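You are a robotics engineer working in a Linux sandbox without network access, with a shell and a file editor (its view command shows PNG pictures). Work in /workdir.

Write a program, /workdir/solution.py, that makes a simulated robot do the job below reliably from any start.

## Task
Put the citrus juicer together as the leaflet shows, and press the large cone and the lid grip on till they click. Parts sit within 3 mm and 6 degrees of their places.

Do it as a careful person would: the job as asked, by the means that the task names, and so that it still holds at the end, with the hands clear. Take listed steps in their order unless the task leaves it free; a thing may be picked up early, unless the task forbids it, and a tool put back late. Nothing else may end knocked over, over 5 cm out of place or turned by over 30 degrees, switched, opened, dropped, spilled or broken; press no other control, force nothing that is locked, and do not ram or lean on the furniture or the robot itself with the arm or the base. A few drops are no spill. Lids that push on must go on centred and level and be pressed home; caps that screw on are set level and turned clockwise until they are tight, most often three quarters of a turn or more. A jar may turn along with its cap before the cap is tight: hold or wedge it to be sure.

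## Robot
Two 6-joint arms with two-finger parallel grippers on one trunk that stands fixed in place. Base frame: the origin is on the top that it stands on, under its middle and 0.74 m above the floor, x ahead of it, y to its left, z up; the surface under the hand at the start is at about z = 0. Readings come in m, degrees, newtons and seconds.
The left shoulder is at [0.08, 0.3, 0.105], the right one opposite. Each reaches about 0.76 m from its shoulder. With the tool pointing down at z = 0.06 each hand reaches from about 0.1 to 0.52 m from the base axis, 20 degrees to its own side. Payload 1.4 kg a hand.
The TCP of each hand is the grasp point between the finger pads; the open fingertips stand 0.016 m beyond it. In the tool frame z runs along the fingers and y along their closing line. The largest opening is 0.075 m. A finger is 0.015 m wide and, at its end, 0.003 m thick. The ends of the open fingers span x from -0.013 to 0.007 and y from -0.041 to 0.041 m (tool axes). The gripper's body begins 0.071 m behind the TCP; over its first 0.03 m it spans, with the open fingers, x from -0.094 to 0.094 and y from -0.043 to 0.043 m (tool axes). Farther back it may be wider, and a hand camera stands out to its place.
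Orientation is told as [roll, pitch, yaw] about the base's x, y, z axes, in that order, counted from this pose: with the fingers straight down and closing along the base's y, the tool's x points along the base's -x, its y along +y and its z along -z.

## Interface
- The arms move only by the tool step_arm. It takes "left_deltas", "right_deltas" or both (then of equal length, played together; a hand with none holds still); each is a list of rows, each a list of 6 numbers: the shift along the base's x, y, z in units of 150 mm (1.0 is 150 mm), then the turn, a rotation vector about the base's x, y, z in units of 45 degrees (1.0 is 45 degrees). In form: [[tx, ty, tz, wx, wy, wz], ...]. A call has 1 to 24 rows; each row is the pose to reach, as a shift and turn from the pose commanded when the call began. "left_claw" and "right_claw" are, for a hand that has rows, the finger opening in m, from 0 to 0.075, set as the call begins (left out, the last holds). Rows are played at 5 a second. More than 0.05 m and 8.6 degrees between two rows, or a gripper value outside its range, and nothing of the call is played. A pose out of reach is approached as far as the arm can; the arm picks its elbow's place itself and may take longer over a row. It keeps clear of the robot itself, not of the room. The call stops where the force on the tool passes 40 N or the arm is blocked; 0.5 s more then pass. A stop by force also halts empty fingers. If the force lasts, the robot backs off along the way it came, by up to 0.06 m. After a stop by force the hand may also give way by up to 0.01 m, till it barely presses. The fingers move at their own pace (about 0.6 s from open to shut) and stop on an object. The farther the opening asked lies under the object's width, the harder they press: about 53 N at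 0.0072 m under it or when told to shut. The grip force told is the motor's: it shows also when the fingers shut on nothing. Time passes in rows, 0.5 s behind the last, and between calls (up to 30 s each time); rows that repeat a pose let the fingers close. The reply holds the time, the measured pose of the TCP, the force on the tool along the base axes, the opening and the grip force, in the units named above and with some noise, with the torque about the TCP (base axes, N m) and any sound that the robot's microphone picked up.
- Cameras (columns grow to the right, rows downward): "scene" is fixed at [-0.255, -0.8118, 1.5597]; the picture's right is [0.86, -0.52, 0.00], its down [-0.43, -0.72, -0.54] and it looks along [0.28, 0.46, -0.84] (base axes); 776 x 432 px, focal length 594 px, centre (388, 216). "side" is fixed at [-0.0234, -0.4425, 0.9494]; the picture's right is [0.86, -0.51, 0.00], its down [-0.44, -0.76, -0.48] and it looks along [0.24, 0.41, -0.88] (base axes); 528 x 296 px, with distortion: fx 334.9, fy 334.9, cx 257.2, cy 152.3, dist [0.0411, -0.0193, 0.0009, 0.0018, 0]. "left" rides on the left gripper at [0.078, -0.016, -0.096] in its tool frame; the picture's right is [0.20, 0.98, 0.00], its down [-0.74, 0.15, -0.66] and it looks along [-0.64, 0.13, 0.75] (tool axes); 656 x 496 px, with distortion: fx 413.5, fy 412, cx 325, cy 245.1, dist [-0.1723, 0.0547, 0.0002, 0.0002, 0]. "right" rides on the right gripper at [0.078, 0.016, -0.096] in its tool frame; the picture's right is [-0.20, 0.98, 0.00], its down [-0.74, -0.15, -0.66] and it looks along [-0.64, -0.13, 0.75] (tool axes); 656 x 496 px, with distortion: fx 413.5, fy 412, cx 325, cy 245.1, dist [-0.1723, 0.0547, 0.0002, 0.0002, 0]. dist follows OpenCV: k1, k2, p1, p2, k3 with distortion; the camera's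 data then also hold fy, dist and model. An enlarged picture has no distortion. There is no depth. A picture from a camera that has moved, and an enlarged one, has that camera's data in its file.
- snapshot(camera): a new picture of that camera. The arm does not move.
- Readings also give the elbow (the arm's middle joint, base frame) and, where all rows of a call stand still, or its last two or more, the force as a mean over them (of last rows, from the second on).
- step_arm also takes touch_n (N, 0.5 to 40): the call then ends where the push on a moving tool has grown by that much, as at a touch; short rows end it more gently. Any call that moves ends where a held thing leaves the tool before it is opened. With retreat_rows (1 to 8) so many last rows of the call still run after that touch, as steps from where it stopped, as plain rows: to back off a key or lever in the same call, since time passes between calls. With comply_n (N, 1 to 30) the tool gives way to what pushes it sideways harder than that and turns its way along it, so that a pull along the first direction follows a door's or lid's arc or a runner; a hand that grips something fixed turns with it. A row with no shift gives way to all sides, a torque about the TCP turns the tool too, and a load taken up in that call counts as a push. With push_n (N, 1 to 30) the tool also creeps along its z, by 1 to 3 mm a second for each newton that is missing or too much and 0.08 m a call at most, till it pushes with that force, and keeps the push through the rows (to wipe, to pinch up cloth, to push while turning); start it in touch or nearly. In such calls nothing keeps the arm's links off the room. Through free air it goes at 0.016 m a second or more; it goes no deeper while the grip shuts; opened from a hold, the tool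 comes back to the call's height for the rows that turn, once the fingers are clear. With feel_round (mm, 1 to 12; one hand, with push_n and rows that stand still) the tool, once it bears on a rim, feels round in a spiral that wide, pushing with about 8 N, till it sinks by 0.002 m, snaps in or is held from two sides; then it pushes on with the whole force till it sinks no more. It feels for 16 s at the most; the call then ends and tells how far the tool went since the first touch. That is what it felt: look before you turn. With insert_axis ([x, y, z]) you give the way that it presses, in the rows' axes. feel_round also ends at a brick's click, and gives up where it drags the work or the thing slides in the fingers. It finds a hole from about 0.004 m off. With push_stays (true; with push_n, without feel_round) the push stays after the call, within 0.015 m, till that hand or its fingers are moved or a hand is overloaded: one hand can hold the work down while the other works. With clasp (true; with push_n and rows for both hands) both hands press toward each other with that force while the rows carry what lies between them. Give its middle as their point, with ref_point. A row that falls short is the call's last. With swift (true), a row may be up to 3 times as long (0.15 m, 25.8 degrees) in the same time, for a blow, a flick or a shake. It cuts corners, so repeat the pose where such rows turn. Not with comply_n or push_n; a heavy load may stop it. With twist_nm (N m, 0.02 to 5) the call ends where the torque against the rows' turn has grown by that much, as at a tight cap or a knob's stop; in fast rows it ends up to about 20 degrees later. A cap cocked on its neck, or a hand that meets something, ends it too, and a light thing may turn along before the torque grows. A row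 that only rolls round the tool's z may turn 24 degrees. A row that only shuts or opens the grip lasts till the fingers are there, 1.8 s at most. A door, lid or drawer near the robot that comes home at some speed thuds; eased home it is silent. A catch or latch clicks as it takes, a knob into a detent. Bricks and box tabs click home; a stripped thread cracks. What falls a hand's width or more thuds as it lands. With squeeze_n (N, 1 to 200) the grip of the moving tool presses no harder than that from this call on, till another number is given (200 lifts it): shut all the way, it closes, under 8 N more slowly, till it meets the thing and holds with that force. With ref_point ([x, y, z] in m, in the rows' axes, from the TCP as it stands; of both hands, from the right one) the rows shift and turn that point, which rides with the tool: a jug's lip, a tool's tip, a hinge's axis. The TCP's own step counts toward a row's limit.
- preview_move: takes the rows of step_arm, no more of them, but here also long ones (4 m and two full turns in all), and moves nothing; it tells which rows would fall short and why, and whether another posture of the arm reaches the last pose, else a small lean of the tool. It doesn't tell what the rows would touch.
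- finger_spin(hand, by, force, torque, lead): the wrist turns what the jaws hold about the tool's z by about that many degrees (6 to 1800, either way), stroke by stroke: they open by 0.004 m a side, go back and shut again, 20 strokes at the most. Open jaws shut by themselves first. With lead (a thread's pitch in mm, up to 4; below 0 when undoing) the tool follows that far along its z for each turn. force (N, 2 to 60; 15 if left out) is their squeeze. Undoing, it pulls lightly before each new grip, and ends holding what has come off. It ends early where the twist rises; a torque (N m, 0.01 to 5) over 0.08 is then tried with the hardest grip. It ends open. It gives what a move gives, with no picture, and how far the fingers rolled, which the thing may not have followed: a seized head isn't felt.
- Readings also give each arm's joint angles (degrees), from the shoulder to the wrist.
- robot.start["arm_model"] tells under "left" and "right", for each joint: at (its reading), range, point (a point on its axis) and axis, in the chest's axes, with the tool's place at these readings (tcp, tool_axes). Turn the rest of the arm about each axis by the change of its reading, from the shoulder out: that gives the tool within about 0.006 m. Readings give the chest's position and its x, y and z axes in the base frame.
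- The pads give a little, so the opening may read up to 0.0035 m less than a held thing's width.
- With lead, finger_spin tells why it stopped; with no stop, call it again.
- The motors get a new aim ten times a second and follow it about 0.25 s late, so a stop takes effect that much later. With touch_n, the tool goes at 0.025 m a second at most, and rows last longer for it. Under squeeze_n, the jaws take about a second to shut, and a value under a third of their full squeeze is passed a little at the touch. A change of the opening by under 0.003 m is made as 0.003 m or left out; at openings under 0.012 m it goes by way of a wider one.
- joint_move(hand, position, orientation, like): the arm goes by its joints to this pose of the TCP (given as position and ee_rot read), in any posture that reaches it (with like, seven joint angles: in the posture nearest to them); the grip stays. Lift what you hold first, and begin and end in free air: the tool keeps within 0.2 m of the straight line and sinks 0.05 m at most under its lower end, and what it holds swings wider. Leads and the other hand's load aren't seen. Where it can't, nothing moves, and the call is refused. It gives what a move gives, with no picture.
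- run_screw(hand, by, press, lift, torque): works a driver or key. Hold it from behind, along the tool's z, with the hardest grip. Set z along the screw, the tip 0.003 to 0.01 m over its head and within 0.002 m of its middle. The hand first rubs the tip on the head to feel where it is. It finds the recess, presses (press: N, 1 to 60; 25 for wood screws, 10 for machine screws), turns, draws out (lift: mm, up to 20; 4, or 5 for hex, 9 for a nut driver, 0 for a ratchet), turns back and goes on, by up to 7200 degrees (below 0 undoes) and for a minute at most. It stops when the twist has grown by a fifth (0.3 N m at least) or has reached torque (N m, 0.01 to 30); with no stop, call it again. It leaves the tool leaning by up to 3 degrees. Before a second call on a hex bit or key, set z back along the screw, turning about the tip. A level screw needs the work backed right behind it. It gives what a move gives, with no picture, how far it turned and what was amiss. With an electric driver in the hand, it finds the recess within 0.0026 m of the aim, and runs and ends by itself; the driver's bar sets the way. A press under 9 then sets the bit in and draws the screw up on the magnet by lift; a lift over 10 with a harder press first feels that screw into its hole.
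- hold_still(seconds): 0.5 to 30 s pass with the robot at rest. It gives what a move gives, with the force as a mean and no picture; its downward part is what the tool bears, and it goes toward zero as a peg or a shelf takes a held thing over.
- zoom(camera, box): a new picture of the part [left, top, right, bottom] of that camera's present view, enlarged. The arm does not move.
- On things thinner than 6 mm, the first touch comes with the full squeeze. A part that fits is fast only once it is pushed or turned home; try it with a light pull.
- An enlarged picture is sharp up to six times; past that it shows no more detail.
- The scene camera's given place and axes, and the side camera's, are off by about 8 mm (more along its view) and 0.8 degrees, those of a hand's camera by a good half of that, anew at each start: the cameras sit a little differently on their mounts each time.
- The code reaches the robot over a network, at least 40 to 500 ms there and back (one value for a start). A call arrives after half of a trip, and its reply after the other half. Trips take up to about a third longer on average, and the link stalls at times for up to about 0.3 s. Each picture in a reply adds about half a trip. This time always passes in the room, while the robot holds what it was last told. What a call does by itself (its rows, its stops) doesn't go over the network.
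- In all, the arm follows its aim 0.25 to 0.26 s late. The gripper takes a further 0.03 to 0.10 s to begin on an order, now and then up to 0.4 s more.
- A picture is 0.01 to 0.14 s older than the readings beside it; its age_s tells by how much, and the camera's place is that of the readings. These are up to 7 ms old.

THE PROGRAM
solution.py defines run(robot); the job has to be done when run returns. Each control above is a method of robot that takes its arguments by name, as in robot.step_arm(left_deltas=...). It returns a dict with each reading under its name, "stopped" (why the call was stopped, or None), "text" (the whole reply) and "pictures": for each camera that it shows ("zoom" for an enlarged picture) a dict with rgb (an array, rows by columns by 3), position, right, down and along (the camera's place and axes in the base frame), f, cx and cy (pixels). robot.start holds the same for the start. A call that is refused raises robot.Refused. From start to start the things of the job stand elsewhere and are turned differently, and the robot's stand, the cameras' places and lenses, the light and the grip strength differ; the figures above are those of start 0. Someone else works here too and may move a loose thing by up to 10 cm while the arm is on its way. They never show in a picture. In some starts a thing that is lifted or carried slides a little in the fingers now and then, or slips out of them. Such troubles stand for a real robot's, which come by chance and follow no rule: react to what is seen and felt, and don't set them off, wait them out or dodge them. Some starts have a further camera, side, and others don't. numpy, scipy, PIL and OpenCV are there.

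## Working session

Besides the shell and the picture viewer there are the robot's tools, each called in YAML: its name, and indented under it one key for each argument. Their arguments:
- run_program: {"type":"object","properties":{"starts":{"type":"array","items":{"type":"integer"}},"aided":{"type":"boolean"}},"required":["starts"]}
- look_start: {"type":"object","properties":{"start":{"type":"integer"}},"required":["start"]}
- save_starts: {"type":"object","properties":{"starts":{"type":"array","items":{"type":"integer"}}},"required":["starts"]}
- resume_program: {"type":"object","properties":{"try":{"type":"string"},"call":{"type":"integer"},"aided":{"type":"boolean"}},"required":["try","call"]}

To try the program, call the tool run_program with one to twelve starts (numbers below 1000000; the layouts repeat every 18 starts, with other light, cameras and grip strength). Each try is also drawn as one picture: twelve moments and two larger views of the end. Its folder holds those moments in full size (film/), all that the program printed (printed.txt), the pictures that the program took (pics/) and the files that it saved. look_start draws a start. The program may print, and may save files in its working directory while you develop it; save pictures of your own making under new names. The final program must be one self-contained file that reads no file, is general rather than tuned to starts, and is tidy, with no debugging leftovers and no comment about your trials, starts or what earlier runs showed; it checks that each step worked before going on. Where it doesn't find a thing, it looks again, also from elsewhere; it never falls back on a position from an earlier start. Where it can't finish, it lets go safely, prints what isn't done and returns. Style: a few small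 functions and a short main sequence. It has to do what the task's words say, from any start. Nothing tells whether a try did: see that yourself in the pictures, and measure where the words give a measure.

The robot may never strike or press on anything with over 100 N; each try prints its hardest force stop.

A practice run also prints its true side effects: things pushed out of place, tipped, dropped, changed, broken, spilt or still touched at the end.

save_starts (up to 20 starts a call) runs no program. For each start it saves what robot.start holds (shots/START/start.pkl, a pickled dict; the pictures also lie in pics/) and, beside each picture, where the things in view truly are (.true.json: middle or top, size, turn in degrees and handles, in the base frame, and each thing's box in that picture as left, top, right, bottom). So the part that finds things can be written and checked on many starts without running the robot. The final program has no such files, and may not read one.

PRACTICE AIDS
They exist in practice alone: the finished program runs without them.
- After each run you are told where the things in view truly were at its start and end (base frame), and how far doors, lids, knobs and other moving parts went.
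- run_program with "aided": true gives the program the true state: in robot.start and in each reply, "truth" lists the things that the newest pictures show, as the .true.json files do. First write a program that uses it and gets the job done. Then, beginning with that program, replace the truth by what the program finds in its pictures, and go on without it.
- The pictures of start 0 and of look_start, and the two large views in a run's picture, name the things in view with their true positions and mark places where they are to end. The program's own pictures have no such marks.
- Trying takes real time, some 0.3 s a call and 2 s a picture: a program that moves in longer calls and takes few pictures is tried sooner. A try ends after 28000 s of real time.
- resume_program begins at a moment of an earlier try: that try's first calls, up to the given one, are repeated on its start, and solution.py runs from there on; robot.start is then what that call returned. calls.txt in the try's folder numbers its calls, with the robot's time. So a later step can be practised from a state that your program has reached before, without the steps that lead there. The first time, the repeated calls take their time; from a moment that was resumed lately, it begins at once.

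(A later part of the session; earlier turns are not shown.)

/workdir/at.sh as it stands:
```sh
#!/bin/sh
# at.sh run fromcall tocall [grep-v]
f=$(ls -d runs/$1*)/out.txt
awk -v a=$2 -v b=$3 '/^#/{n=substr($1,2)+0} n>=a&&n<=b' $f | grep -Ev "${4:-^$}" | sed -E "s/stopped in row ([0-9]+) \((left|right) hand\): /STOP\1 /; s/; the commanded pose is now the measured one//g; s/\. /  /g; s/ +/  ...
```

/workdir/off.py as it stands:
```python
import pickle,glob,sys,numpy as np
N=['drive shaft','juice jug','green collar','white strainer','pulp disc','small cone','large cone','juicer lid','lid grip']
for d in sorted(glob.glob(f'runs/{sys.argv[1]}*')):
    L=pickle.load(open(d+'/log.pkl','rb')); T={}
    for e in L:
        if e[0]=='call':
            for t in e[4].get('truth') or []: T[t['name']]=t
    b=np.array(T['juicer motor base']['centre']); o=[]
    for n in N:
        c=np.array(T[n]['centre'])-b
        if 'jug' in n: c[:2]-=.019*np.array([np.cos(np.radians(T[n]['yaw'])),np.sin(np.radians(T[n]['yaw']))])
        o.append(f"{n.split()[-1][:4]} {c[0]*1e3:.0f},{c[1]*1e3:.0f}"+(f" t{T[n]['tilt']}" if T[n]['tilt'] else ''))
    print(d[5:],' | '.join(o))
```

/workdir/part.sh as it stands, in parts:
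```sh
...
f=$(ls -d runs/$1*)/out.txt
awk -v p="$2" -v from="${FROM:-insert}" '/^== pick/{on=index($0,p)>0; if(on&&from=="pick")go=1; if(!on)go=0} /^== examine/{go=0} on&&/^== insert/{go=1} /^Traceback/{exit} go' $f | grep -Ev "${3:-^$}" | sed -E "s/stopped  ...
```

run_program:
  starts: [180,190,191,192,193,194,195,196,197,198,199,203]
  aided: true

```text
start 180: the program ran to its end; ended at 1116 s after 545 calls; force stops 0; side effects: none; picture: runs/032_start180/film.png
truly, at the start (base frame, m): juicer motor base middle [0.399, -0.002, 0.038], turned -80.0 degrees; drive shaft middle [0.255, 0.159, 0.062], turned -85.0 degrees; juice jug middle [0.249, 0.348, 0.051], turned -111.0 degrees; green collar middle [0.325, 0.186, 0.015], turned 65.0 degrees; white strainer middle [0.297, -0.355, 0.028], turned -90.0 degrees; pulp disc middle [0.468, 0.221, 0.017], turned 10.0 degrees; small cone middle [0.202, -0.181, 0.03], turned 148.0 degrees; juicer lid middle [0.445, -0.21, 0.045], turned -90.0 degrees; large cone middle [0.418, 0.401, 0.037], turned -66.0 degrees; lid grip middle [0.445, -0.342, 0.019], turned -15.0 degrees; blue drying board middle [0.365, 0.288, 0.017], turned -85.0 degrees; blue drying board middle [0.375, -0.28, 0.004], turned -90.0 degrees; red napkin middle [0.308, -0.572, 0.021], its own corners [[0.313, -0.552, 0.001], [0.404, -0.596, 0.002], [0.371, -0.49, 0.001], [0.207, -0.534, 0.001]], 33% lying open; juicer leaflet middle [0.669, -0.011, 0.133], turned -90.0 degrees
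truly, at the end (base frame, m): juicer motor base middle [0.399, -0.002, 0.038], turned -80.0 degrees; drive shaft middle [0.399, -0.002, 0.109], turned -79.0 degrees; juice jug middle [0.384, -0.012, 0.098], turned -145.0 degrees; green collar middle [0.399, -0.002, 0.109], turned 47.0 degrees; white strainer middle [0.399, -0.002, 0.14], turned -34.0 degrees; pulp disc middle [0.399, -0.001, 0.132], turned -23.0 degrees; small cone middle [0.398, -0.002, 0.163], turned 102.0 degrees; juicer lid middle [0.398, -0.002, 0.19], turned -64.0 degrees; large cone middle [0.398, -0.002, 0.172], turned -128.0 degrees; lid grip middle [0.398, -0.002, 0.225], turned 42.0 degrees; blue drying board middle [0.375, -0.28, 0.004], turned -90.0 degrees; blue drying board middle [0.365, 0.288, 0.017], turned -85.0 degrees; red napkin middle [0.308, -0.572, 0.021], its own corners [[0.313, -0.552, 0.001], [0.404, -0.596, 0.002], [0.371, -0.49, 0.001], [0.207, -0.534, 0.001]], 33% lying open
calls 545 t 1116.0 cpu 233

start 190: the program ran to its end; ended at 1250 s after 546 calls; force stops 0; side effects: none; picture: runs/032_start190/film.png
truly, at the start (base frame, m): juicer motor base middle [0.459, 0.004, 0.038], turned 93.0 degrees; drive shaft middle [0.235, 0.182, 0.062], turned -92.0 degrees; juice jug middle [0.288, 0.339, 0.051], turned 88.0 degrees; green collar middle [0.336, 0.18, 0.015], turned -47.0 degrees; white strainer middle [0.297, -0.355, 0.028], turned -90.0 degrees; pulp disc middle [0.446, 0.205, 0.017], turned -92.0 degrees; small cone middle [0.141, -0.184, 0.023], turned 90.0 degrees; juicer lid middle [0.445, -0.21, 0.045], turned -90.0 degrees; large cone middle [0.473, 0.4, 0.037], turned 65.0 degrees; lid grip middle [0.49, -0.384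, 0.019], turned -66.0 degrees; blue drying board middle [0.359, 0.298, 0.017], turned -92.0 degrees; blue drying board middle [0.375, -0.28, 0.004], turned -90.0 degrees; red napkin middle [0.308, -0.572, 0.021], its own corners [[0.313, -0.552, 0.001], [0.404, -0.596, 0.002], [0.371, -0.49, 0.001], [0.207, -0.534, 0.001]], 33% lying open; juicer leaflet middle [0.66, 0.022, 0.133], turned -92.0 degrees
truly, at the end (base frame, m): juicer motor base middle [0.459, 0.004, 0.038], turned 93.0 degrees; drive shaft middle [0.458, 0.004, 0.109], turned -143.0 degrees; juice jug middle [0.472, 0.017, 0.098], turned 44.0 degrees; green collar middle [0.458, 0.004, 0.109], turned -75.0 degrees; white strainer middle [0.458, 0.004, 0.14], turned -36.0 degrees; pulp disc middle [0.457, 0.005, 0.132], turned -106.0 degrees; small cone middle [0.458, 0.005, 0.163], turned 159.0 degrees; juicer lid middle [0.458, 0.004, 0.19], turned -74.0 degrees; large cone middle [0.458, 0.005, 0.172], turned 6.0 degrees; lid grip middle [0.458, 0.004, 0.225], turned -11.0 degrees; blue drying board middle [0.375, -0.28, 0.004], turned -90.0 degrees; blue drying board middle [0.359, 0.298, 0.017], turned -92.0 degrees; red napkin middle [0.308, -0.572, 0.021], its own corners [[0.313, -0.552, 0.001], [0.404, -0.596, 0.002], [0.371, -0.49, 0.001], [0.207, -0.534, 0.001]], 33% lying open
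calls 546 t 1250.3 cpu 254

start 191: the program ran to its end; ended at 1296 s after 645 calls; force stops 0; side effects: none; picture: runs/032_start191/film.png
truly, at the start (base frame, m): juicer motor base middle [0.392, 0.1, 0.038], turned 179.0 degrees; drive shaft middle [0.223, 0.268, 0.062], turned -96.0 degrees; juice jug middle [0.232, 0.481, 0.051], turned 132.0 degrees; green collar middle [0.288, 0.272, 0.015], turned -17.0 degrees; white strainer middle [0.297, -0.255, 0.028], turned -90.0 degrees; pulp disc middle [0.386, 0.268, 0.017], turned 86.0 degrees; small cone middle [0.115, -0.04, 0.023], turned 86.0 degrees; juicer lid middle [0.445, -0.11, 0.045], turned -90.0 degrees; large cone middle [0.482, 0.432, 0.037], turned -56.0 degrees; lid grip middle [0.489, -0.304, 0.019], turned 89.0 degrees; blue drying board middle [0.355, 0.375, 0.017], turned -96.0 degrees; blue drying board middle [0.375, -0.18, 0.004], turned -90.0 degrees; red napkin middle [0.308, -0.472, 0.021], its own corners [[0.313, -0.452, 0.001], [0.404, -0.496, 0.002], [0.371, -0.39, 0.001], [0.207, -0.434, 0.001]], 33% lying open; juicer leaflet middle [0.668, 0.095, 0.133], turned -88.0 degrees
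truly, at the end (base frame, m): juicer motor base middle [0.394, 0.104, 0.038], turned 178.0 degrees; drive shaft middle [0.393, 0.104, 0.109], turned -120.0 degrees; juice jug middle [0.405, 0.119, 0.098], turned 55.0 degrees; green collar middle [0.394, 0.104, 0.109], turned -100.0 degrees; white strainer middle [0.394, 0.103, 0.14], turned -34.0 degrees; pulp disc middle [0.393, 0.103, 0.132], turned 59.0 degrees; small cone middle [0.392, 0.104, 0.163], turned 120.0 degrees; juicer lid middle [0.393, 0.103, 0.19], turned -76.0 degrees; large cone middle [0.392, 0.104, 0.172], turned -105.0 degrees; lid grip middle [0.393, 0.103, 0.225], turned 132.0 degrees; red napkin middle [0.308, -0.472, 0.021], its own corners [[0.313, -0.452, 0.001], [0.404, -0.496, 0.002], [0.371, -0.39, 0.001], [0.207, -0.434, 0.001]], 33% lying open; blue drying board middle [0.355, 0.375, 0.017], turned -96.0 degrees; blue drying board middle [0.375, -0.18, 0.004], turned -90.0 degrees
the collar is not where it was; trying again
calls 645 t 1296.3 cpu 296

start 192: the program ran to its end; ended at 1386 s after 618 calls; force stops 0; side effects: none; picture: runs/032_start192/film.png
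truly, at the start (base frame, m): juicer motor base middle [0.337, -0.003, 0.038], turned -7.0 degrees; drive shaft middle [0.255, 0.16, 0.062], turned -90.0 degrees; juice jug middle [0.272, 0.327, 0.051], turned -145.0 degrees; green collar middle [0.33, 0.125, 0.015], turned -168.0 degrees; white strainer middle [0.297, -0.355, 0.028], turned -90.0 degrees; pulp disc middle [0.465, 0.19, 0.017], turned -90.0 degrees; small cone middle [0.151, -0.118, 0.023], turned -153.0 degrees; juicer lid middle [0.445, -0.21, 0.045], turned -90.0 degrees; large cone middle [0.484, 0.307, 0.037], turned 11.0 degrees; lid grip middle [0.325, -0.219, 0.019], turned -13.0 degrees; blue drying board middle [0.375, 0.28, 0.017], turned -90.0 degrees; blue drying board middle [0.375, -0.28, 0.004], turned -90.0 degrees; red napkin middle [0.308, -0.572, 0.021], its own corners [[0.313, -0.552, 0.001], [0.404, -0.596, 0.002], [0.371, -0.49, 0.001], [0.207, -0.534, 0.001]], 33% lying open; juicer leaflet middle [0.665, -0.027, 0.133], turned -88.0 degrees
truly, at the end (base frame, m): juicer motor base middle [0.337, -0.003, 0.038], turned -7.0 degrees; juice jug middle [0.319, 0.004, 0.098], turned 159.0 degrees; white strainer middle [0.337, -0.002, 0.14], turned -25.0 degrees; pulp disc middle [0.337, -0.001, 0.132], turned -112.0 degrees; small cone middle [0.337, -0.002, 0.163], turned -127.0 degrees; juicer lid middle [0.337, -0.002, 0.19], turned -51.0 degrees; large cone middle [0.337, -0.002, 0.172], turned -38.0 degrees; lid grip middle [0.337, -0.002, 0.225], turned 19.0 degrees; blue drying board middle [0.375, -0.28, 0.004], turned -90.0 degrees; blue drying board middle [0.375, 0.28, 0.017], turned -90.0 degrees; red napkin middle [0.308, -0.572, 0.021], its own corners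 [[0.313, -0.552, 0.001], [0.404, -0.596, 0.002], [0.371, -0.49, 0.001], [0.207, -0.534, 0.001]], 33% lying open
calls 618 t 1385.4 cpu 253

start 193: the program ran to its end; ended at 1202 s after 547 calls; force stops 0; side effects: none; picture: runs/032_start193/film.png
truly, at the start (base frame, m): juicer motor base middle [0.43, 0.009, 0.038], turned -177.0 degrees; drive shaft middle [0.251, 0.165, 0.062], turned -90.0 degrees; juice jug middle [0.289, 0.381, 0.051], turned 33.0 degrees; green collar middle [0.296, 0.187, 0.015], turned -82.0 degrees; white strainer middle [0.284, -0.345, 0.028], turned -92.0 degrees; pulp disc middle [0.461, 0.193, 0.017], turned -90.0 degrees; small cone middle [0.121, -0.13, 0.023], turned -23.0 degrees; juicer lid middle [0.437, -0.205, 0.045], turned -92.0 degrees; large cone middle [0.51, 0.344, 0.037], turned 155.0 degrees; lid grip middle [0.449, -0.437, 0.019], turned -76.0 degrees; blue drying board middle [0.371, 0.284, 0.017], turned -90.0 degrees; blue drying board middle [0.364, -0.273, 0.004], turned -92.0 degrees; red napkin middle [0.308, -0.572, 0.021], its own corners [[0.313, -0.552, 0.001], [0.404, -0.596, 0.002], [0.371, -0.49, 0.001], [0.207, -0.534, 0.001]], 33% lying open; juicer leaflet middle [0.652, 0.045, 0.133], turned -90.0 degrees
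truly, at the end (base frame, m): juicer motor base middle [0.43, 0.009, 0.038], turned -177.0 degrees; drive shaft middle [0.43, 0.009, 0.109], turned -117.0 degrees; juice jug middle [0.45, 0.004, 0.098], turned -13.0 degrees; green collar middle [0.43, 0.008, 0.109], turned -104.0 degrees; white strainer middle [0.43, 0.008, 0.14], turned -48.0 degrees; pulp disc middle [0.43, 0.008, 0.132], turned -105.0 degrees; small cone middle [0.429, 0.008, 0.163], turned 63.0 degrees; juicer lid middle [0.429, 0.008, 0.19], turned -61.0 degrees; large cone middle [0.429, 0.008, 0.172], turned 104.0 degrees; lid grip middle [0.429, 0.008, 0.225], turned -15.0 degrees; blue drying board middle [0.371, 0.284, 0.017], turned -90.0 degrees; blue drying board middle [0.364, -0.273, 0.004], turned -92.0 degrees; red napkin middle [0.308, -0.572, 0.021], its own corners [[0.313, -0.552, 0.001], [0.404, -0.596, 0.002], [0.371, -0.49, 0.001], [0.207, -0.534, 0.001]], 33% lying open
the large cone is not where it was; trying again
calls 547 t 1202.2 cpu 244

start 194: the program ran to its end; ended at 1287 s after 518 calls; force stops 0; side effects: none; picture: runs/032_start194/film.png
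truly, at the start (base frame, m): juicer motor base middle [0.326, 0.215, 0.038], turned 4.0 degrees; drive shaft middle [0.244, 0.369, 0.062], turned -85.0 degrees; juice jug middle [0.228, 0.595, 0.051], turned 127.0 degrees; green collar middle [0.349, 0.356, 0.015], turned -132.0 degrees; white strainer middle [0.278, -0.158, 0.028], turned -90.0 degrees; pulp disc middle [0.451, 0.418, 0.017], turned -85.0 degrees; small cone middle [0.221, 0.076, 0.031], turned -116.0 degrees; juicer lid middle [0.425, -0.013, 0.045], turned -90.0 degrees; large cone middle [0.408, 0.629, 0.037], turned -73.0 degrees; lid grip middle [0.499, -0.174, 0.019], turned -96.0 degrees; red napkin middle [0.308, -0.372, 0.021], its own corners [[0.313, -0.352, 0.001], [0.404, -0.396, 0.002], [0.371, -0.29, 0.001], [0.207, -0.334, 0.001]], 33% lying open; blue drying board middle [0.353, 0.499, 0.017], turned -85.0 degrees; blue drying board middle [0.355, -0.083, 0.004], turned -90.0 degrees; juicer leaflet middle [0.654, 0.223, 0.133], turned -92.0 degrees
truly, at the end (base frame, m): juicer motor base middle [0.326, 0.215, 0.038], turned 4.0 degrees; drive shaft middle [0.326, 0.215, 0.109], turned -120.0 degrees; juice jug middle [0.338, 0.23, 0.098], turned 53.0 degrees; green collar middle [0.326, 0.215, 0.109], turned -71.0 degrees; white strainer middle [0.326, 0.215, 0.14], turned -40.0 degrees; pulp disc middle [0.326, 0.215, 0.132], turned -114.0 degrees; small cone middle [0.326, 0.214, 0.163], turned -60.0 degrees; juicer lid middle [0.325, 0.214, 0.19], turned -56.0 degrees; large cone middle [0.326, 0.214, 0.172], turned -137.0 degrees; lid grip middle [0.325, 0.214, 0.225], turned -62.0 degrees; red napkin middle [0.308, -0.372, 0.021], its own corners [[0.313, -0.352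, 0.001], [0.404, -0.396, 0.002], [0.371, -0.29, 0.001], [0.207, -0.334, 0.001]], 33% lying open; blue drying board middle [0.353, 0.499, 0.017], turned -85.0 degrees; blue drying board middle [0.355, -0.083, 0.004], turned -90.0 degrees; juicer leaflet middle [0.654, 0.223, 0.133], turned -92.0 degrees
calls 518 t 1286.5 cpu 215

start 195: the program ran to its end; ended at 1186 s after 550 calls; force stops 0; side effects: none; picture: runs/032_start195/film.png
truly, at the start (base frame, m): juicer motor base middle [0.384, 0.007, 0.038], turned -21.0 degrees; drive shaft middle [0.253, 0.173, 0.062], turned -87.0 degrees; juice jug middle [0.224, 0.389, 0.051], turned 97.0 degrees; green collar middle [0.332, 0.198, 0.015], turned 7.0 degrees; white strainer middle [0.294, -0.362, 0.028], turned -89.0 degrees; pulp disc middle [0.461, 0.216, 0.017], turned -87.0 degrees; small cone middle [0.106, -0.137, 0.023], turned -118.0 degrees; juicer lid middle [0.439, -0.214, 0.045], turned -89.0 degrees; large cone middle [0.499, 0.42, 0.037], turned 111.0 degrees; lid grip middle [0.452, -0.348, 0.019], turned 39.0 degrees; blue drying board middle [0.37, -0.286, 0.004], turned -89.0 degrees; blue drying board middle [0.365, 0.3, 0.017], turned -87.0 degrees; red napkin middle [0.308, -0.572, 0.021], its own corners [[0.313, -0.552, 0.001], [0.404, -0.596, 0.002], [0.371, -0.49, 0.001], [0.207, -0.534, 0.001]], 33% lying open; juicer leaflet middle [0.674, 0.064, 0.133], turned -89.0 degrees
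truly, at the end (base frame, m): juicer motor base middle [0.384, 0.007, 0.038], turned -21.0 degrees; drive shaft middle [0.384, 0.007, 0.109], turned -85.0 degrees; juice jug middle [0.403, 0.012, 0.098], turned 17.0 degrees; green collar middle [0.385, 0.007, 0.109], turned -13.0 degrees; white strainer middle [0.385, 0.007, 0.14], turned -21.0 degrees; pulp disc middle [0.385, 0.007, 0.132], turned -115.0 degrees; small cone middle [0.384, 0.007, 0.163], turned -25.0 degrees; juicer lid middle [0.384, 0.007, 0.19], turned -68.0 degrees; large cone middle [0.384, 0.007, 0.172], turned 52.0 degrees; lid grip middle [0.384, 0.007, 0.225], turned 91.0 degrees; blue drying board middle [0.365, 0.3, 0.017], turned -87.0 degrees; blue drying board middle [0.37, -0.286, 0.004], turned -89.0 degrees; red napkin middle [0.308, -0.572, 0.021], its own corners [[0.313, -0.552, 0.001], [0.404, -0.596, 0.002], [0.371, -0.49, 0.001], [0.207, -0.534, 0.001]], 33% lying open
calls 550 t 1185.5 cpu 226

start 196: the program ran to its end; ended at 1145 s after 528 calls; force stops 0; side effects: none; picture: runs/032_start196/film.png
truly, at the start (base frame, m): juicer motor base middle [0.385, 0.097, 0.038], turned -1.0 degrees; drive shaft middle [0.257, 0.276, 0.062], turned -89.0 degrees; juice jug middle [0.21, 0.475, 0.051], turned -51.0 degrees; green collar middle [0.324, 0.284, 0.015], turned -167.0 degrees; white strainer middle [0.263, -0.27, 0.028], turned 180.0 degrees; pulp disc middle [0.444, 0.313, 0.017], turned -136.0 degrees; small cone middle [0.232, -0.07, 0.031], turned 46.0 degrees; juicer lid middle [0.445, -0.11, 0.045], turned -90.0 degrees; large cone middle [0.527, 0.48, 0.037], turned -119.0 degrees; lid grip middle [0.494, -0.304, 0.019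], turned 116.0 degrees; blue drying board middle [0.375, 0.398, 0.017], turned -89.0 degrees; blue drying board middle [0.375, -0.18, 0.004], turned -90.0 degrees; red napkin middle [0.308, -0.472, 0.021], its own corners [[0.313, -0.452, 0.001], [0.404, -0.496, 0.002], [0.371, -0.39, 0.001], [0.207, -0.434, 0.001]], 33% lying open; juicer leaflet middle [0.665, 0.123, 0.133], turned -93.0 degrees
truly, at the end (base frame, m): juicer motor base middle [0.385, 0.097, 0.038], turned -1.0 degrees; drive shaft middle [0.385, 0.097, 0.109], turned -125.0 degrees; juice jug middle [0.37, 0.086, 0.098], turned -146.0 degrees; green collar middle [0.385, 0.097, 0.109], turned 159.0 degrees; white strainer middle [0.385, 0.097, 0.14], turned -125.0 degrees; pulp disc middle [0.385, 0.096, 0.132], turned -170.0 degrees; small cone middle [0.384, 0.097, 0.163], turned 112.0 degrees; juicer lid middle [0.384, 0.096, 0.19], turned -79.0 degrees; large cone middle [0.384, 0.097, 0.172], turned -157.0 degrees; lid grip middle [0.384, 0.096, 0.225], turned 173.0 degrees; red napkin middle [0.308, -0.472, 0.021], its own corners [[0.313, -0.452, 0.001], [0.404, -0.496, 0.002], [0.371, -0.39, 0.001], [0.207, -0.434, 0.001]], 33% lying open; blue drying board middle [0.375, 0.398, 0.017], turned -89.0 degrees; blue drying board middle [0.375, -0.18, 0.004], turned -90.0 degrees
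the small cone is not where it was; trying again
calls 528 t 1144.8 cpu 227

start 197: the program ran to its end; ended at 1191 s after 588 calls; force stops 0; side effects: none; picture: runs/032_start197/film.png
truly, at the start (base frame, m): juicer motor base middle [0.404, 0.005, 0.038], turned -107.0 degrees; drive shaft middle [0.23, 0.185, 0.062], turned -95.0 degrees; juice jug middle [0.29, 0.37, 0.051], turned 85.0 degrees; green collar middle [0.308, 0.204, 0.015], turned 123.0 degrees; white strainer middle [0.253, -0.377, 0.028], turned -89.0 degrees; pulp disc middle [0.442, 0.198, 0.017], turned -95.0 degrees; small cone middle [0.14, -0.147, 0.023], turned -23.0 degrees; juicer lid middle [0.445, -0.21, 0.045], turned -90.0 degrees; large cone middle [0.422, 0.309, 0.037], turned -101.0 degrees; lid grip middle [0.499, -0.354, 0.019], turned 148.0 degrees; blue drying board middle [0.36, 0.295, 0.017], turned -95.0 degrees; blue drying board middle [0.375, -0.28, 0.004], turned -90.0 degrees; red napkin middle [0.308, -0.572, 0.021], its own corners [[0.313, -0.552, 0.001], [0.404, -0.596, 0.002], [0.371, -0.49, 0.001], [0.207, -0.534, 0.001]], 33% lying open; juicer leaflet middle [0.66, 0.03, 0.133], turned -91.0 degrees
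truly, at the end (base frame, m): juicer motor base middle [0.404, 0.005, 0.038], turned -107.0 degrees; drive shaft middle [0.403, 0.006, 0.109], turned -105.0 degrees; juice jug middle [0.421, 0.014, 0.098], turned 26.0 degrees; green collar middle [0.403, 0.006, 0.109], turned 97.0 degrees; white strainer middle [0.403, 0.006, 0.14], turned -19.0 degrees; pulp disc middle [0.402, 0.006, 0.132], turned -120.0 degrees; small cone middle [0.402, 0.006, 0.163], turned 15.0 degrees; juicer lid middle [0.403, 0.005, 0.19], turned -61.0 degrees; large cone middle [0.402, 0.006, 0.172], turned -156.0 degrees; lid grip middle [0.403, 0.005, 0.225], turned -154.0 degrees; blue drying board middle [0.36, 0.295, 0.017], turned -95.0 degrees; blue drying board middle [0.375, -0.28, 0.004], turned -90.0 degrees; red napkin middle [0.308, -0.572, 0.021], its own corners [[0.313, -0.552, 0.001], [0.404, -0.596, 0.002], [0.371, -0.49, 0.001], [0.207, -0.534, 0.001]], 33% lying open
the jug is not where it was; trying again
calls 588 t 1190.5 cpu 286

start 198: the program ran to its end; ended at 1113 s after 555 calls; force stops 0; side effects: none; picture: runs/032_start198/film.png
truly, at the start (base frame, m): juicer motor base middle [0.399, -0.002, 0.038], turned -80.0 degrees; drive shaft middle [0.255, 0.159, 0.062], turned -85.0 degrees; juice jug middle [0.249, 0.348, 0.051], turned -111.0 degrees; green collar middle [0.325, 0.186, 0.015], turned 65.0 degrees; white strainer middle [0.297, -0.355, 0.028], turned -90.0 degrees; pulp disc middle [0.468, 0.221, 0.017], turned 10.0 degrees; small cone middle [0.202, -0.181, 0.03], turned 148.0 degrees; juicer lid middle [0.445, -0.21, 0.045], turned -90.0 degrees; large cone middle [0.418, 0.401, 0.037], turned -66.0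 degrees; lid grip middle [0.445, -0.342, 0.019], turned -15.0 degrees; blue drying board middle [0.365, 0.288, 0.017], turned -85.0 degrees; blue drying board middle [0.375, -0.28, 0.004], turned -90.0 degrees; red napkin middle [0.308, -0.572, 0.021], its own corners [[0.313, -0.552, 0.001], [0.404, -0.596, 0.002], [0.371, -0.49, 0.001], [0.207, -0.534, 0.001]], 33% lying open; juicer leaflet middle [0.669, -0.011, 0.133], turned -90.0 degrees
truly, at the end (base frame, m): juicer motor base middle [0.399, -0.002, 0.038], turned -80.0 degrees; drive shaft middle [0.399, -0.002, 0.109], turned -76.0 degrees; juice jug middle [0.38, 0.001, 0.098], turned 171.0 degrees; green collar middle [0.399, -0.002, 0.109], turned 41.0 degrees; white strainer middle [0.399, -0.002, 0.14], turned -34.0 degrees; pulp disc middle [0.399, -0.002, 0.132], turned -17.0 degrees; small cone middle [0.4, -0.002, 0.163], turned -133.0 degrees; juicer lid middle [0.398, -0.003, 0.19], turned -63.0 degrees; large cone middle [0.4, -0.002, 0.172], turned -134.0 degrees; lid grip middle [0.398, -0.003, 0.225], turned 27.0 degrees; blue drying board middle [0.375, -0.28, 0.004], turned -90.0 degrees; blue drying board middle [0.365, 0.288, 0.017], turned -85.0 degrees; red napkin middle [0.308, -0.572, 0.021], its own corners [[0.313, -0.552, 0.001], [0.404, -0.596, 0.002], [0.371, -0.49, 0.001], [0.207, -0.534, 0.001]], 33% lying open
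the large cone is not where it was; trying again
calls 555 t 1112.9 cpu 224

start 199: the program ran to its end; ended at 1229 s after 596 calls; force stops 0; side effects: none; picture: runs/032_start199/film.png
truly, at the start (base frame, m): juicer motor base middle [0.395, 0.005, 0.038], turned -96.0 degrees; drive shaft middle [0.254, 0.17, 0.062], turned -89.0 degrees; juice jug middle [0.247, 0.408, 0.051], turned -62.0 degrees; green collar middle [0.336, 0.231, 0.015], turned 12.0 degrees; white strainer middle [0.293, -0.342, 0.028], turned -90.0 degrees; pulp disc middle [0.439, 0.161, 0.017], turned 177.0 degrees; small cone middle [0.216, -0.173, 0.031], turned -147.0 degrees; juicer lid middle [0.44, -0.196, 0.045], turned -90.0 degrees; large cone middle [0.415, 0.349, 0.037], turned -130.0 degrees; lid grip middle [0.528, -0.453, 0.016], turned 1.0 degrees; blue drying board middle [0.372, 0.292, 0.017], turned -89.0 degrees; blue drying board middle [0.371, -0.266, 0.004], turned -90.0 degrees; red napkin middle [0.308, -0.572, 0.021], its own corners [[0.313, -0.552, 0.001], [0.404, -0.596, 0.002], [0.371, -0.49, 0.001], [0.207, -0.534, 0.001]], 33% lying open; juicer leaflet middle [0.665, -0.033, 0.133], turned -93.0 degrees
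truly, at the end (base frame, m): juicer motor base middle [0.395, 0.005, 0.038], turned -96.0 degrees; juice jug middle [0.376, 0.001, 0.098], turned -168.0 degrees; green collar middle [0.394, 0.005, 0.109], turned -16.0 degrees; white strainer middle [0.394, 0.005, 0.14], turned -30.0 degrees; pulp disc middle [0.393, 0.005, 0.132], turned 148.0 degrees; small cone middle [0.393, 0.004, 0.163], turned -95.0 degrees; juicer lid middle [0.393, 0.005, 0.19], turned -61.0 degrees; large cone middle [0.393, 0.004, 0.172], turned 175.0 degrees; lid grip middle [0.393, 0.005, 0.225], turned 84.0 degrees; blue drying board middle [0.372, 0.292, 0.017], turned -89.0 degrees; blue drying board middle [0.371, -0.266, 0.004], turned -90.0 degrees; red napkin middle [0.308, -0.572, 0.021], its own corners [[0.313, -0.552, 0.001], [0.404, -0.596, 0.002], [0.371, -0.49, 0.001], [0.207, -0.534, 0.001]], 33% lying open
the jug slipped out; trying again
calls 596 t 1229.3 cpu 288

start 203: the program ran to its end; ended at 1627 s after 678 calls; force stops 0; side effects: none; picture: runs/032_start203/film.png
truly, at the start (base frame, m): juicer motor base middle [0.409, 0.009, 0.038], turned 179.0 degrees; drive shaft middle [0.255, 0.16, 0.062], turned -90.0 degrees; juice jug middle [0.249, 0.368, 0.051], turned 121.0 degrees; green collar middle [0.345, 0.137, 0.015], turned 111.0 degrees; white strainer middle [0.287, -0.338, 0.028], turned -89.0 degrees; pulp disc middle [0.465, 0.19, 0.017], turned -90.0 degrees; small cone middle [0.148, -0.134, 0.023], turned 88.0 degrees; juicer lid middle [0.432, -0.19, 0.045], turned -89.0 degrees; large cone middle [0.558, 0.294, 0.034], turned 105.0 degrees; lid grip middle [0.448, -0.466, 0.011], turned 165.0 degrees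; blue drying board middle [0.375, 0.28, 0.017], turned -90.0 degrees; blue drying board middle [0.364, -0.261, 0.004], turned -89.0 degrees; red napkin middle [0.308, -0.572, 0.021], its own corners [[0.313, -0.552, 0.001], [0.404, -0.596, 0.002], [0.371, -0.49, 0.001], [0.207, -0.534, 0.001]], 33% lying open; juicer leaflet middle [0.669, 0.004, 0.133], turned -88.0 degrees
truly, at the end (base frame, m): juicer motor base middle [0.409, 0.009, 0.038], turned 179.0 degrees; drive shaft middle [0.408, 0.008, 0.109], turned -116.0 degrees; juice jug middle [0.421, 0.023, 0.098], turned 49.0 degrees; green collar middle [0.408, 0.008, 0.109], turned 130.0 degrees; white strainer middle [0.408, 0.008, 0.14], turned -53.0 degrees; pulp disc middle [0.408, 0.008, 0.132], turned -113.0 degrees; small cone middle [0.408, 0.008, 0.163], turned 124.0 degrees; juicer lid middle [0.407, 0.008, 0.19], turned -69.0 degrees; large cone middle [0.408, 0.008, 0.172], turned 60.0 degrees; lid grip middle [0.407, 0.008, 0.225], turned -22.0 degrees; blue drying board middle [0.364, -0.261, 0.004], turned -89.0 degrees; blue drying board middle [0.375, 0.28, 0.017], turned -90.0 degrees; red napkin middle [0.308, -0.572, 0.021], its own corners [[0.313, -0.552, 0.001], [0.404, -0.596, 0.002], [0.371, -0.49, 0.001], [0.207, -0.534, 0.001]], 33% lying open
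the lid grip slipped out; trying again
calls 678 t 1626.7 cpu 690
```

```bash
cd /workdir; python sm.py 032 | cut -c1-400; python off.py 032 2>&1 | tail -16 | cut -c1-200
```

```text
032_start180 #545 t1116 | shaft l v 0.2 0.1 | jug l 0.1 v 0.5 0.2 | collar l v 0.5 0.3 | strainer r v 1.8 0.4 | pulp disc l v 0.4 0.3 | small cone r v~~~~ 0.5 0.5 | large cone l 0.5 v P *snap#420 | lid r v 1.0 0.2 | lid grip r 0.4 v P *snap#519
032_start190 #546 t1250 | shaft l v 0.3 0.5 | jug l 0.8 v 1.4 1.2 | collar r v 0.5 0.7 | strainer r v 0.4 0.3 | pulp disc l v 0.3 0.3 | small cone l v 1.2 0.6 | large cone l 0.5 v P *snap#422 | lid r v 2.2 0.4 | lid grip r 0.3 v P *snap#526
032_start191 #645 t1296 | shaft r v 10.1 v 10.1 v 9.9 v~~~~~~~~~~~~ 8.6 3.0 | jug l 2.8 v 22.5 v 21.9 v 0.6 0.8 | collar l 
   !#264 the collar is not where it was
   | collar l v 0.5 0.2 | strainer r v 3.7 0.6 | pulp disc l v 0.5 0.4 | small cone l v~~~~~~~~~ 0.4 0.4 | large cone l 0.7 v P *snap#515 | lid l v 0.1 0.7 | lid grip r 0.4 v P *snap#618
032_start192 #618 t1385 | shaft l v 0.2 0.6 | jug l 0.7 v 1.5 2.1 | collar l v 0.3 0.2 | strainer r v 3.0 0.4 | pulp disc l v 42.4 v 0.7 0.4 | small cone l v~~~~~~~~~ 0.5 0.2 | large cone l 0.5 v P *snap#468 | lid r v 0.4 0.3 | lid grip r 0.3 v P *snap#588
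032_start193 #547 t1202 | shaft l v 0.2 0.3 | jug l 0.4 v 0.9 0.9 | collar l v 0.3 0.3 | strainer r v 2.1 0.4 | pulp disc l v 1.1 0.1 | small cone l v~~~~ 0.6 0.7 | large cone l 
   !#384 the large cone is not where it was
   | large cone l 0.6 v P *snap#426 | lid r v 0.5 0.5 | lid grip r 0.3 v P *snap#532
032_start194 #518 t1286 | shaft l v 0.9 0.2 | jug l 0.2 v 0.5 1.1 | collar l v 0.6 0.5 | strainer l v 2.2 0.4 | pulp disc l v 0.5 0.6 | small cone l v~ 0.1 0.5 | large cone l 0.3 v P *snap#379 | lid l v 2.8 0.5 | lid grip l 0.4 v P *snap#491
032_start195 #550 t1186 | shaft l v 0.2 0.3 | jug l 0.3 v 2.3 1.4 | collar l v 0.2 0.3 | strainer r v 2.2 0.9 | pulp disc l v 0.9 0.4 | small cone l v~~~~ 0.6 0.3 | large cone l 0.3 v P *snap#431 | lid r v 1.3 0.2 | lid grip r 0.2 v P *snap#533
032_start196 #528 t1145 | shaft l v 0.1 0.2 | jug l 0.2 v 0.8 0.9 | collar l v 0.3 0.2 | strainer r v 1.5 0.9 | pulp disc l v 0.6 0.5 | small cone l 
   !#313 the small cone is not where it was
   | small cone l v~~~ 0.6 0.4 | large cone l 0.6 v P *snap#406 | lid l v 2.3 0.5 | lid grip r 0.3 v P *snap#501
032_start197 #588 t1190 
   !#54 the jug is not where it was
   | shaft l v 0.1 0.9 | jug l 1.0 v 1.3 1.1 | collar l v 0.6 0.1 | strainer r v 2.6 0.7 | pulp disc l v 1.1 0.2 | small cone l v 1.0 0.4 | large cone l 0.4 v P *snap#463 | lid r v 0.8 0.2 | lid grip r 0.2 v P *snap#562
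032_start198 #555 t1113 | shaft l v 0.6 0.7 | jug l 0.7 v 1.1 0.5 | collar l v 0.3 0.2 | strainer r v 2.0 0.4 | pulp disc l v 1.5 0.6 | small cone l v 1.0 0.5 | large cone l 
   !#382 the large cone is not where it was
   | large cone l 0.5 v P *snap#432 | lid r v 0.5 0.0 | lid grip r 0.2 v P *snap#539
032_start199 #596 t1229 | shaft r v 0.1 0.4 | jug l 
   !#98 the jug slipped out
   | jug l 0.5 v 1.0 0.4 | collar l v 0.7 0.3 | strainer r v 2.6 0.5 | pulp disc l v 0.6 0.2 | small cone r v~~ 0.7 0.3 | large cone l 0.6 v P *snap#432 | lid r v 1.7 0.3 | lid grip r REGRASP lay | lid grip r 0.1 v P *snap#570
032_start203 #678 t1627 | shaft r v 0.3 0.0 | jug l 0.1 v 0.7 1.4 | collar l v 0.4 0.2 | strainer r v 1.6 0.6 | pulp disc l v 0.6 0.1 | small cone l v 0.7 0.4 | large cone l 0.3 v P *snap#447 | lid r v 1.0 0.5 | lid grip r REGRASP lay | lid grip r REGRASP lay *thud#557 
   !#557 the lid grip slipped out
   | lid grip r REGRASP lay | lid grip r REGRASP lay | lid grip r 0.9 v P *snap#662
032_start180 shaf 0,0 | jug 1,1 | coll 0,0 | stra 0,0 | disc 0,1 | cone -1,0 | cone -1,0 | lid -1,0 | grip -1,0
032_start190 shaf -1,0 t1 | jug -1,-0 | coll -1,0 | stra -1,0 | disc -2,1 | cone -1,1 | cone -1,1 | lid -1,0 | grip -1,0
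032_start191 shaf -1,0 t1 | jug 0,-1 | coll 0,0 | stra 0,-1 | disc -1,-1 | cone -2,0 | cone -2,0 | lid -1,-1 | grip -1,-1
032_start192 shaf 0,1 t1 | jug -0,0 | coll 0,1 | stra 0,1 | disc 0,2 | cone 0,1 | cone 0,1 | lid 0,1 | grip 0,1
032_start193 shaf 0,0 t1 | jug 1,-1 | coll 0,-1 | stra 0,-1 | disc 0,-1 | cone -1,-1 | cone -1,-1 | lid -1,-1 | grip -1,-1
032_start194 shaf 0,0 | jug 1,-0 | coll 0,0 | stra 0,0 | disc 0,0 | cone 0,-1 | cone 0,-1 | lid -1,-1 | grip -1,-1
032_start195 shaf 0,0 | jug 1,-1 | coll 1,0 | stra 1,0 | disc 1,0 | cone 0,0 | cone 0,0 | lid 0,0 | grip 0,0
032_start196 shaf 0,0 | jug 1,-0 | coll 0,0 | stra 0,0 | disc 0,-1 | cone -1,0 | cone -1,0 | lid -1,-1 | grip -1,-1
032_start197 shaf -1,1 t1 | jug -0,1 | coll -1,1 | stra -1,1 | disc -2,1 | cone -2,1 | cone -2,1 | lid -1,0 | grip -1,0
032_start198 shaf 0,0 | jug -0,0 | coll 0,0 | stra 0,0 | disc 0,0 | cone 1,0 | cone 1,0 | lid -1,-1 | grip -1,-1
032_start199 shaf -1,0 t1 | jug -0,-0 | coll -1,0 | stra -1,0 | disc -2,0 | cone -2,-1 | cone -2,-1 | lid -2,0 | grip -2,0
032_start203 shaf -1,-1 | jug -0,-0 | coll -1,-1 | stra -1,-1 | disc -1,-1 | cone -1,-1 | cone -1,-1 | lid -2,-1 | grip -2,-1
```

```bash
cd /workdir && grep -n "socket\|shaft" runs/032_start191/out.txt | head -48 | sed -E "s/ +/ /g; s/ n[0-9]+ inn/ inn/" | cut -c1-175
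```

```text
46: p12 r socket: ok 0.48 inn [-0.4 1.1 -5. ] 0.1 sd 0.8 yaw 8.5/179.0
65: p17 l socket: ok 0.45 inn [-0. 0.7 -4. ] 0.5 sd 0.7 yaw 59.5/179.0
105:== examine shaft
109: p32 r shaft: ok 0.80 inn [4. 5.5 0.2] 3.2 sd 7.2 err [-0.9 0.3 1.4] tilt 0.9/0 yaw 23.2/-96.0
110:== plan shaft right tilt 44.1 to None
111:== pick right shaft 
113: p33 r shaft: ok 0.78 inn [ 0.2 2.1 -0.6] 1.2 sd 3.4 err [-1.1 -0.1 2.2] tilt 0.4/0 yaw 22.6/-96.0
118: p34 r shaft: ok 0.83 inn [ 0.7 1.3 -0.3] 0.7 sd 2.1 err [-1.3 -0. 2.5] tilt 0.4/0 yaw 22.3/-96.0
120: p35 r shaft: ok 0.76 inn [ 0. 1.5 -0. ] 0.3 sd 1.9 err [-1.3 -0.2 3. ] tilt 0.4/0 yaw 22.0/-96.0
123: p36 r shaft: ok 0.82 inn [-0.6 -0.1 0.1] 0.2 sd 3.1 err [-1.5 -1.4 2.6] tilt 1.3/1 yaw 21.2/-96.0
130: p38 l socket: ok 0.76 inn [ 0.2 0.5 -0.3] 0.4 sd 0.8 yaw 59.4/179.0
131: p38 l shaft: ok 0.93 inn [-5.8 12. 6.4] 0.6 sd 6.8 err [ 1.5 -4.1 5.7] tilt 1.1/0 true [ -6. -3. 100.5] est [-2.4 -4. ] yaw 1.9/-118.0
133: p39 r socket: NO 0.00 inn [0. 0. 0.] 0.0 sd 1.0 yaw 59.5/179.0
134: p39 r shaft: ok 0.83 inn [ 3.4 4.1 -2.2] 1.0 sd 4.4 err [-2. -2.6 9.5] tilt 0.5/0 true [ -6. -3. 100.5] est [-6. -2.8] yaw 0.7/-118.0
137: p40 l socket: ok 0.75 inn [ 0.2 0.3 -0.3] 0.4 sd 0.7 yaw 59.4/179.0
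138: p40 l shaft: ok 0.84 inn [ 0.4 -0. 0.9] 0.3 sd 1.8 err [-1.9 -2.3 9.5] tilt 0.7/0 true [ -6. -3. 100.5] est [-5.9 -2.6] yaw 0.8/-118.0
140: p41 r socket: NO 0.00 inn [0. 0. 0.] 0.0 sd 0.8 yaw 59.4/179.0
141: p41 r shaft: ok 0.83 inn [-0.2 0.1 0.4] 0.2 sd 1.5 err [-1.8 -2.5 9.6] tilt 0.7/0 true [ -6. -3. 100.5] est [-5.7 -2.8] yaw 0.5/-118.0
149: p42 l socket: ok 0.68 inn [ 0.1 0.4 -0.6] 0.1 sd 0.7 yaw 59.4/179.0
150: p42 l shaft: ok 0.83 inn [-0.7 -0.3 1.4] 0.2 sd 2.0 err [-2.6 -2.5 8.9] tilt 0.8/1 true [-1. 0. 73.5] est [-1.6 0.4] yaw 0.2/-119.0
152: p43 r socket: ok 0.57 inn [ 0.4 0.7 -1. ] 0.3 sd 0.8 yaw 59.4/179.0
153: p43 r shaft: ok 0.81 inn [0.2 1.2 0. ] 0.2 sd 1.4 err [-2.3 -3. 9.6] tilt 0.9/1 true [-1. 0. 73.5] est [-1.2 -0.3] yaw -0.2/-119.0
165: p44 l socket: ok 0.79 inn [ 0.1 0.5 -0.8] 0.2 sd 0.6 yaw 59.3/179.0
166: p44 l shaft: ok 0.74 inn [0.2 0.1 0.9] 0.2 sd 1.8 err [-1.1 -3.2 9.7] tilt 0.8/1 true [-1. 0. 54.5] est [ 0.1 -0.4] yaw 0.0/-119.0
168: p45 r socket: ok 0.68 inn [ 0.2 1.2 -2. ] 0.4 sd 0.7 yaw 59.3/179.0
169: p45 r shaft: ok 0.77 inn [0.2 0.3 0.2] 0.1 sd 1.3 err [-1.7 -3. 10.2] tilt 1.0/1 true [-1. 0. 54.5] est [-0.5 -0.3] yaw -0.3/-119.0
170: misfit shaft 10.1 [ 0.4 -0.1 10. ] [-0.9 0.5]
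173: p46 l socket: ok 0.80 inn [ 0. 0.5 -0.8] 0.1 sd 0.5 yaw 59.3/179.0
174: p46 l shaft: ok 0.73 inn [0.1 0. 0.7] 0.3 sd 1.6 err [-1.7 -2.9 10.2] tilt 0.9/1 true [-1. 0. 54.5] est [-0.4 -0.2] yaw 0.1/-119.0
176: p47 r socket: ok 0.73 inn [ 0.1 0.9 -1.5] 0.5 sd 0.5 yaw 59.3/179.0
177: p47 r shaft: ok 0.77 inn [0. 0.1 0.3] 0.1 sd 1.3 err [-1.7 -2.9 10.2] tilt 0.9/1 true [-1. 0. 54.5] est [-0.3 -0.3] yaw -0.2/-119.0
185: p48 l socket: ok 0.71 inn [ 0.1 0.3 -0.5] 0.2 sd 0.5 yaw 59.3/179.0
186: p48 l shaft: ok 0.72 inn [-0.5 -0.2 0.7] 0.2 sd 1.6 err [-2.4 -2.5 10.4] tilt 1.2/1 true [-1. -1. 60.5] est [-0.9 -0.9] yaw -0.4/-120.0
188: p49 r socket: ok 0.74 inn [ 0.2 1. -1.4] 0.4 sd 0.5 yaw 59.3/179.0
189: p49 r shaft: ok 0.77 inn [ 0.2 -0.1 0.4] 0.0 sd 1.3 err [-2.6 -2.8 10. ] tilt 1.2/1 true [-1. -1. 60.5] est [-1.1 -1.2] yaw -0.9/-120.0
200: p50 l socket: ok 0.80 inn [-0. 0.3 -0.6] 0.2 sd 0.5 yaw 59.3/179.0
201: p50 l shaft: ok 0.73 inn [-0.3 -0.1 0.6] 0.2 sd 1.6 err [-2.5 -2.7 9.9] tilt 1.0/1 true [-1. 0. 54.5] est [-0.9 -0.2] yaw -0.4/-120.0
203: p51 r socket: ok 0.76 inn [ 0.4 0.7 -1.6] 0.6 sd 0.5 yaw 59.3/179.0
204: p51 r shaft: ok 0.76 inn [ 0. -0.4 0.5] 0.1 sd 1.3 err [-2.7 -3.1 10.2] tilt 1.1/1 true [-1. 0. 54.5] est [-1. -0.6] yaw -0.8/-120.0
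205: misfit shaft 10.1 [ 0.1 0.2 10. ] [-1.1 0.4]
208: p52 l socket: ok 0.77 inn [-0. 0.4 -0.6] 0.1 sd 0.5 yaw 59.3/179.0
209: p52 l shaft: ok 0.71 inn [0.3 0. 0.7] 0.2 sd 1.6 err [-2.5 -2.8 10.2] tilt 1.0/1 true [-1. 0. 54.5] est [-0.8 -0.3] yaw -0.4/-120.0
211: p53 r socket: ok 0.76 inn [ 0.2 0.8 -1.3] 0.4 sd 0.4 yaw 59.2/179.0
212: p53 r shaft: ok 0.74 inn [-0.2 -0.3 0.6] 0.0 sd 1.3 err [-2.3 -2.9 10. ] tilt 1.0/1 true [-1. 0. 54.5] est [-0.6 -0.4] yaw -0.8/-120.0
215: p54 l socket: ok 0.73 inn [ 0. 0.3 -0.5] 0.2 sd 0.5 yaw 59.2/179.0
216: p54 l shaft: ok 0.74 inn [0. 0. 0.7] 0.2 sd 1.6 err [-1.8 -3.5 10.4] tilt 1.0/1 true [-1. 0. 60.5] est [ 0. -1.] yaw -0.6/-120.0
218: p55 r socket: ok 0.64 inn [-0. 0.9 -1.1] 0.4 sd 0.5 yaw 59.2/179.0
219: p55 r shaft: ok 0.78 inn [0.1 0.2 0.4] 0.1 sd 1.3 err [-2.6 -3.3 10.5] tilt 1.0/1 true [-1. 0. 60.5] est [-0.8 -0.9] yaw -1.0/-120.0
```

```bash
cd /workdir && W=150 ./at.sh 032_start191 68 112 "   p" ; W=190 ./at.sh 032_start203 548 560
```

```text
#68 t215 r n6 [217.2 261.2 104.5] F [1 5 2] w 11.1 
#69 t218 r n12 [218.1 261.2 160.9] F [-2 -8 -3] w 11.1 
== insert right
#71 t222 r n18 [380.8 92.8 196] F [1 2 1] w 11.1 load [-2.9 -0.2 102.1] [0.2 0.1] 
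#72 t227 l n15 [289.6 313.9 214.5] F [-1 2 1] w 75.0 
#73 t230 l n15 [250.7 169.8 214.3] F [0 1 1] w 75.0 
== line_up right 
#79 t235 r n12 [384.8 94.6 167.8] F [0 2 1] w 11.1 load [0.4 1.4 83.2] [-0.6 -0.8] 
#80 t237 r n7 [384.5 94.9 167.5] F [0 0 0] w 11.1 load [0.1 1.7 82.9] [-0.6 -0.8] 
#81 t239 r n6 [384.2 95 167.7] F [1 1 1] w 11.1 load [-0.2 1.8 83.1] [-0.6 -0.8] 
#82 t241 r n7 [383.8 95.4 167.5] F [1 0 0] w 11.1 load [-0.6 2.1 82.9] [-0.6 -0.7] 
#83 t243 r n7 [383.2 95.5 167.5] F [-1 -2 -2] w 11.1 load [-1.1 2.1 82.9] [-0.6 -0.7] 
#84 t245 r n7 [383.4 95.2 167.5] F [-1 -3 -2] w 11.1 load [-0.8 1.6 82.9] [-0.7 -0.5] 
#87 t247 r n7 [384.4 93.6 167] F [0 1 0] w 11.1 load [0.5 -0.3 83.2] [-0.8 -0.5] 
#88 t249 r n7 [384.8 93.3 166.8] F [0 -1 -1] w 11.1 load [0.9 -0.6 83] [-0.8 -0.5] 
#89 t251 r n7 [384.9 93.5 166.5] F [0 -1 -1] w 11.1 load [1 -0.4 82.7] [-0.8 -0.5] 
#90 t253 r n7 [384.5 93.9 166.4] F [-1 -1 -1] w 11.1 load [0.7 -0.1 82.6] [-0.8 -0.4] 
#91 t255 r n7 [384.2 93.8 166.5] F [0 0 1] w 11.1 load [0.4 -0.3 82.7] [-0.8 -0.4] 
#92 t257 r n7 [384.1 93.9 166.4] F [1 0 0] w 11.1 load [0.2 -0.1 82.6] [-0.8 -0.4] 
== lower right 
#93 t260 r n12 [385.3 94.4 158] F [1 3 2] w 11.1 load [0.7 -0.7 74.2] [-0.3 0.4] 
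#94 t263 r n9 [385.7 94 148.6] F [0 2 4] w 11.1 load [1.5 -0.2 64.9] [-0.6 -0.3] 
#95 t265 r n9 [384.6 93.8 148.3] F [0 2 6] w 11.1 load [0.7 -0.1 64.5] [-0.8 -0.5] 
 misfit shaft 10.1 [0.4 -0.1 10] [-0.9 0.5]
== line_up right 
#100 t269 r n9 [384.9 93.8 151.1] F [1 2 1] w 11.1 load [1.1 0.2 67.9] [-0.9 -0.8] 
#101 t271 r n7 [384.8 93.8 151.2] F [1 1 1] w 11.1 load [1 0.2 68] [-0.9 -0.8] 
#102 t273 r n7 [385.1 93.5 151.4] F [1 2 0] w 11.1 load [1.3 -0.1 68.2] [-0.9 -0.8] 
#103 t275 r n7 [384 94 154.2] F [-1 -2 -2] w 11.1 load [-0.1 0.5 71.1] [-0.7 -0.9] 
#104 t276 r n6 [383.8 94.1 154.3] F [0 0 0] w 11.1 load [-0.3 0.6 71.1] [-0.7 -0.9] 
#105 t278 r n6 [384 93.9 154.4] F [1 -1 0] w 11.1 load [0 0.5 71.3] [-0.8 -1] 
#108 t281 r n6 [384.2 93.6 154] F [1 0 0] w 11.1 load [0 -0.1 71] [-0.8 -1] 
#109 t282 r n6 [384.3 93.5 154] F [0 -1 -2] w 11.1 load [0.1 -0.2 71] [-0.8 -1] 
#110 t284 r n6 [383.7 94 154] F [-1 0 1] w 11.1 load [-0.5 0.3 71.1] [-0.8 -1] 
#111 t286 r n6 [383.6 94 154] F [1 0 0] w 11.1 load [-0.6 0.3 71.1] [-0.8 -1] 
#112 t288 r n6 [384 93.7 154.1] F [-1 0 -1] w 11.1 load [-0.2 0 71.1] [-0.8 -1] 
#548 t1258 r n8 [424.8 -196 62.9] F [1 0 1] w 52.5 
 p222 r lid grip: ok 0.58 inn [-0.2 1 -1.3] 0.1 err [-8.6 -5.9 0.3] tilt 89.7/90
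#550 t1261 r n8 [424.4 -196 40.4] F [1 1 0] w 52.5 
 p223 r lid grip: ok 0.56 inn [-0.5 0.3 -0.9] 0.4 err [-8.6 -6 0.6] tilt 89.7/90
#552 t1264 r n8 [423 -196.3 35.9] F [1 1 0] w 52.5 
#553 t1266 r n6 [424.3 -195.9 35.5] F [1 0 0] w 52.5 
#554 t1268 r n6 [424.3 -196.2 35.4] F [0 1 0] w 31.2 
#555 t1271 r n11 [424.5 -196.7 74.1] F [2 2 0] w 31.2 
 p224 r lid grip: ok 0.58 inn [-0.8 -0.4 0.6] 1.0 err [-9.2 -6.8 0.6] tilt 91.1/91
== lay_down right 
#557 t1281 r n23 [519.9 -152.5 244.1] F [2 1 1] w 0.0 ['heard: thud', 'STOP12 the held thing left the tool']
!! SETBACK the lid grip slipped out
#558 t1283 r n6 [519.8 -152.6 243.4] F [0 0 0] w 20.0 
#559 t1286 r n9 [520.9 -151.9 269.8] F [1 1 1] w 20.0 
#560 t1288 r n9 [517.5 -153.7 272.2] F [2 1 2] w 20.0 
== seek 
 detect left lid grip False False
 detect right lid grip False False
```

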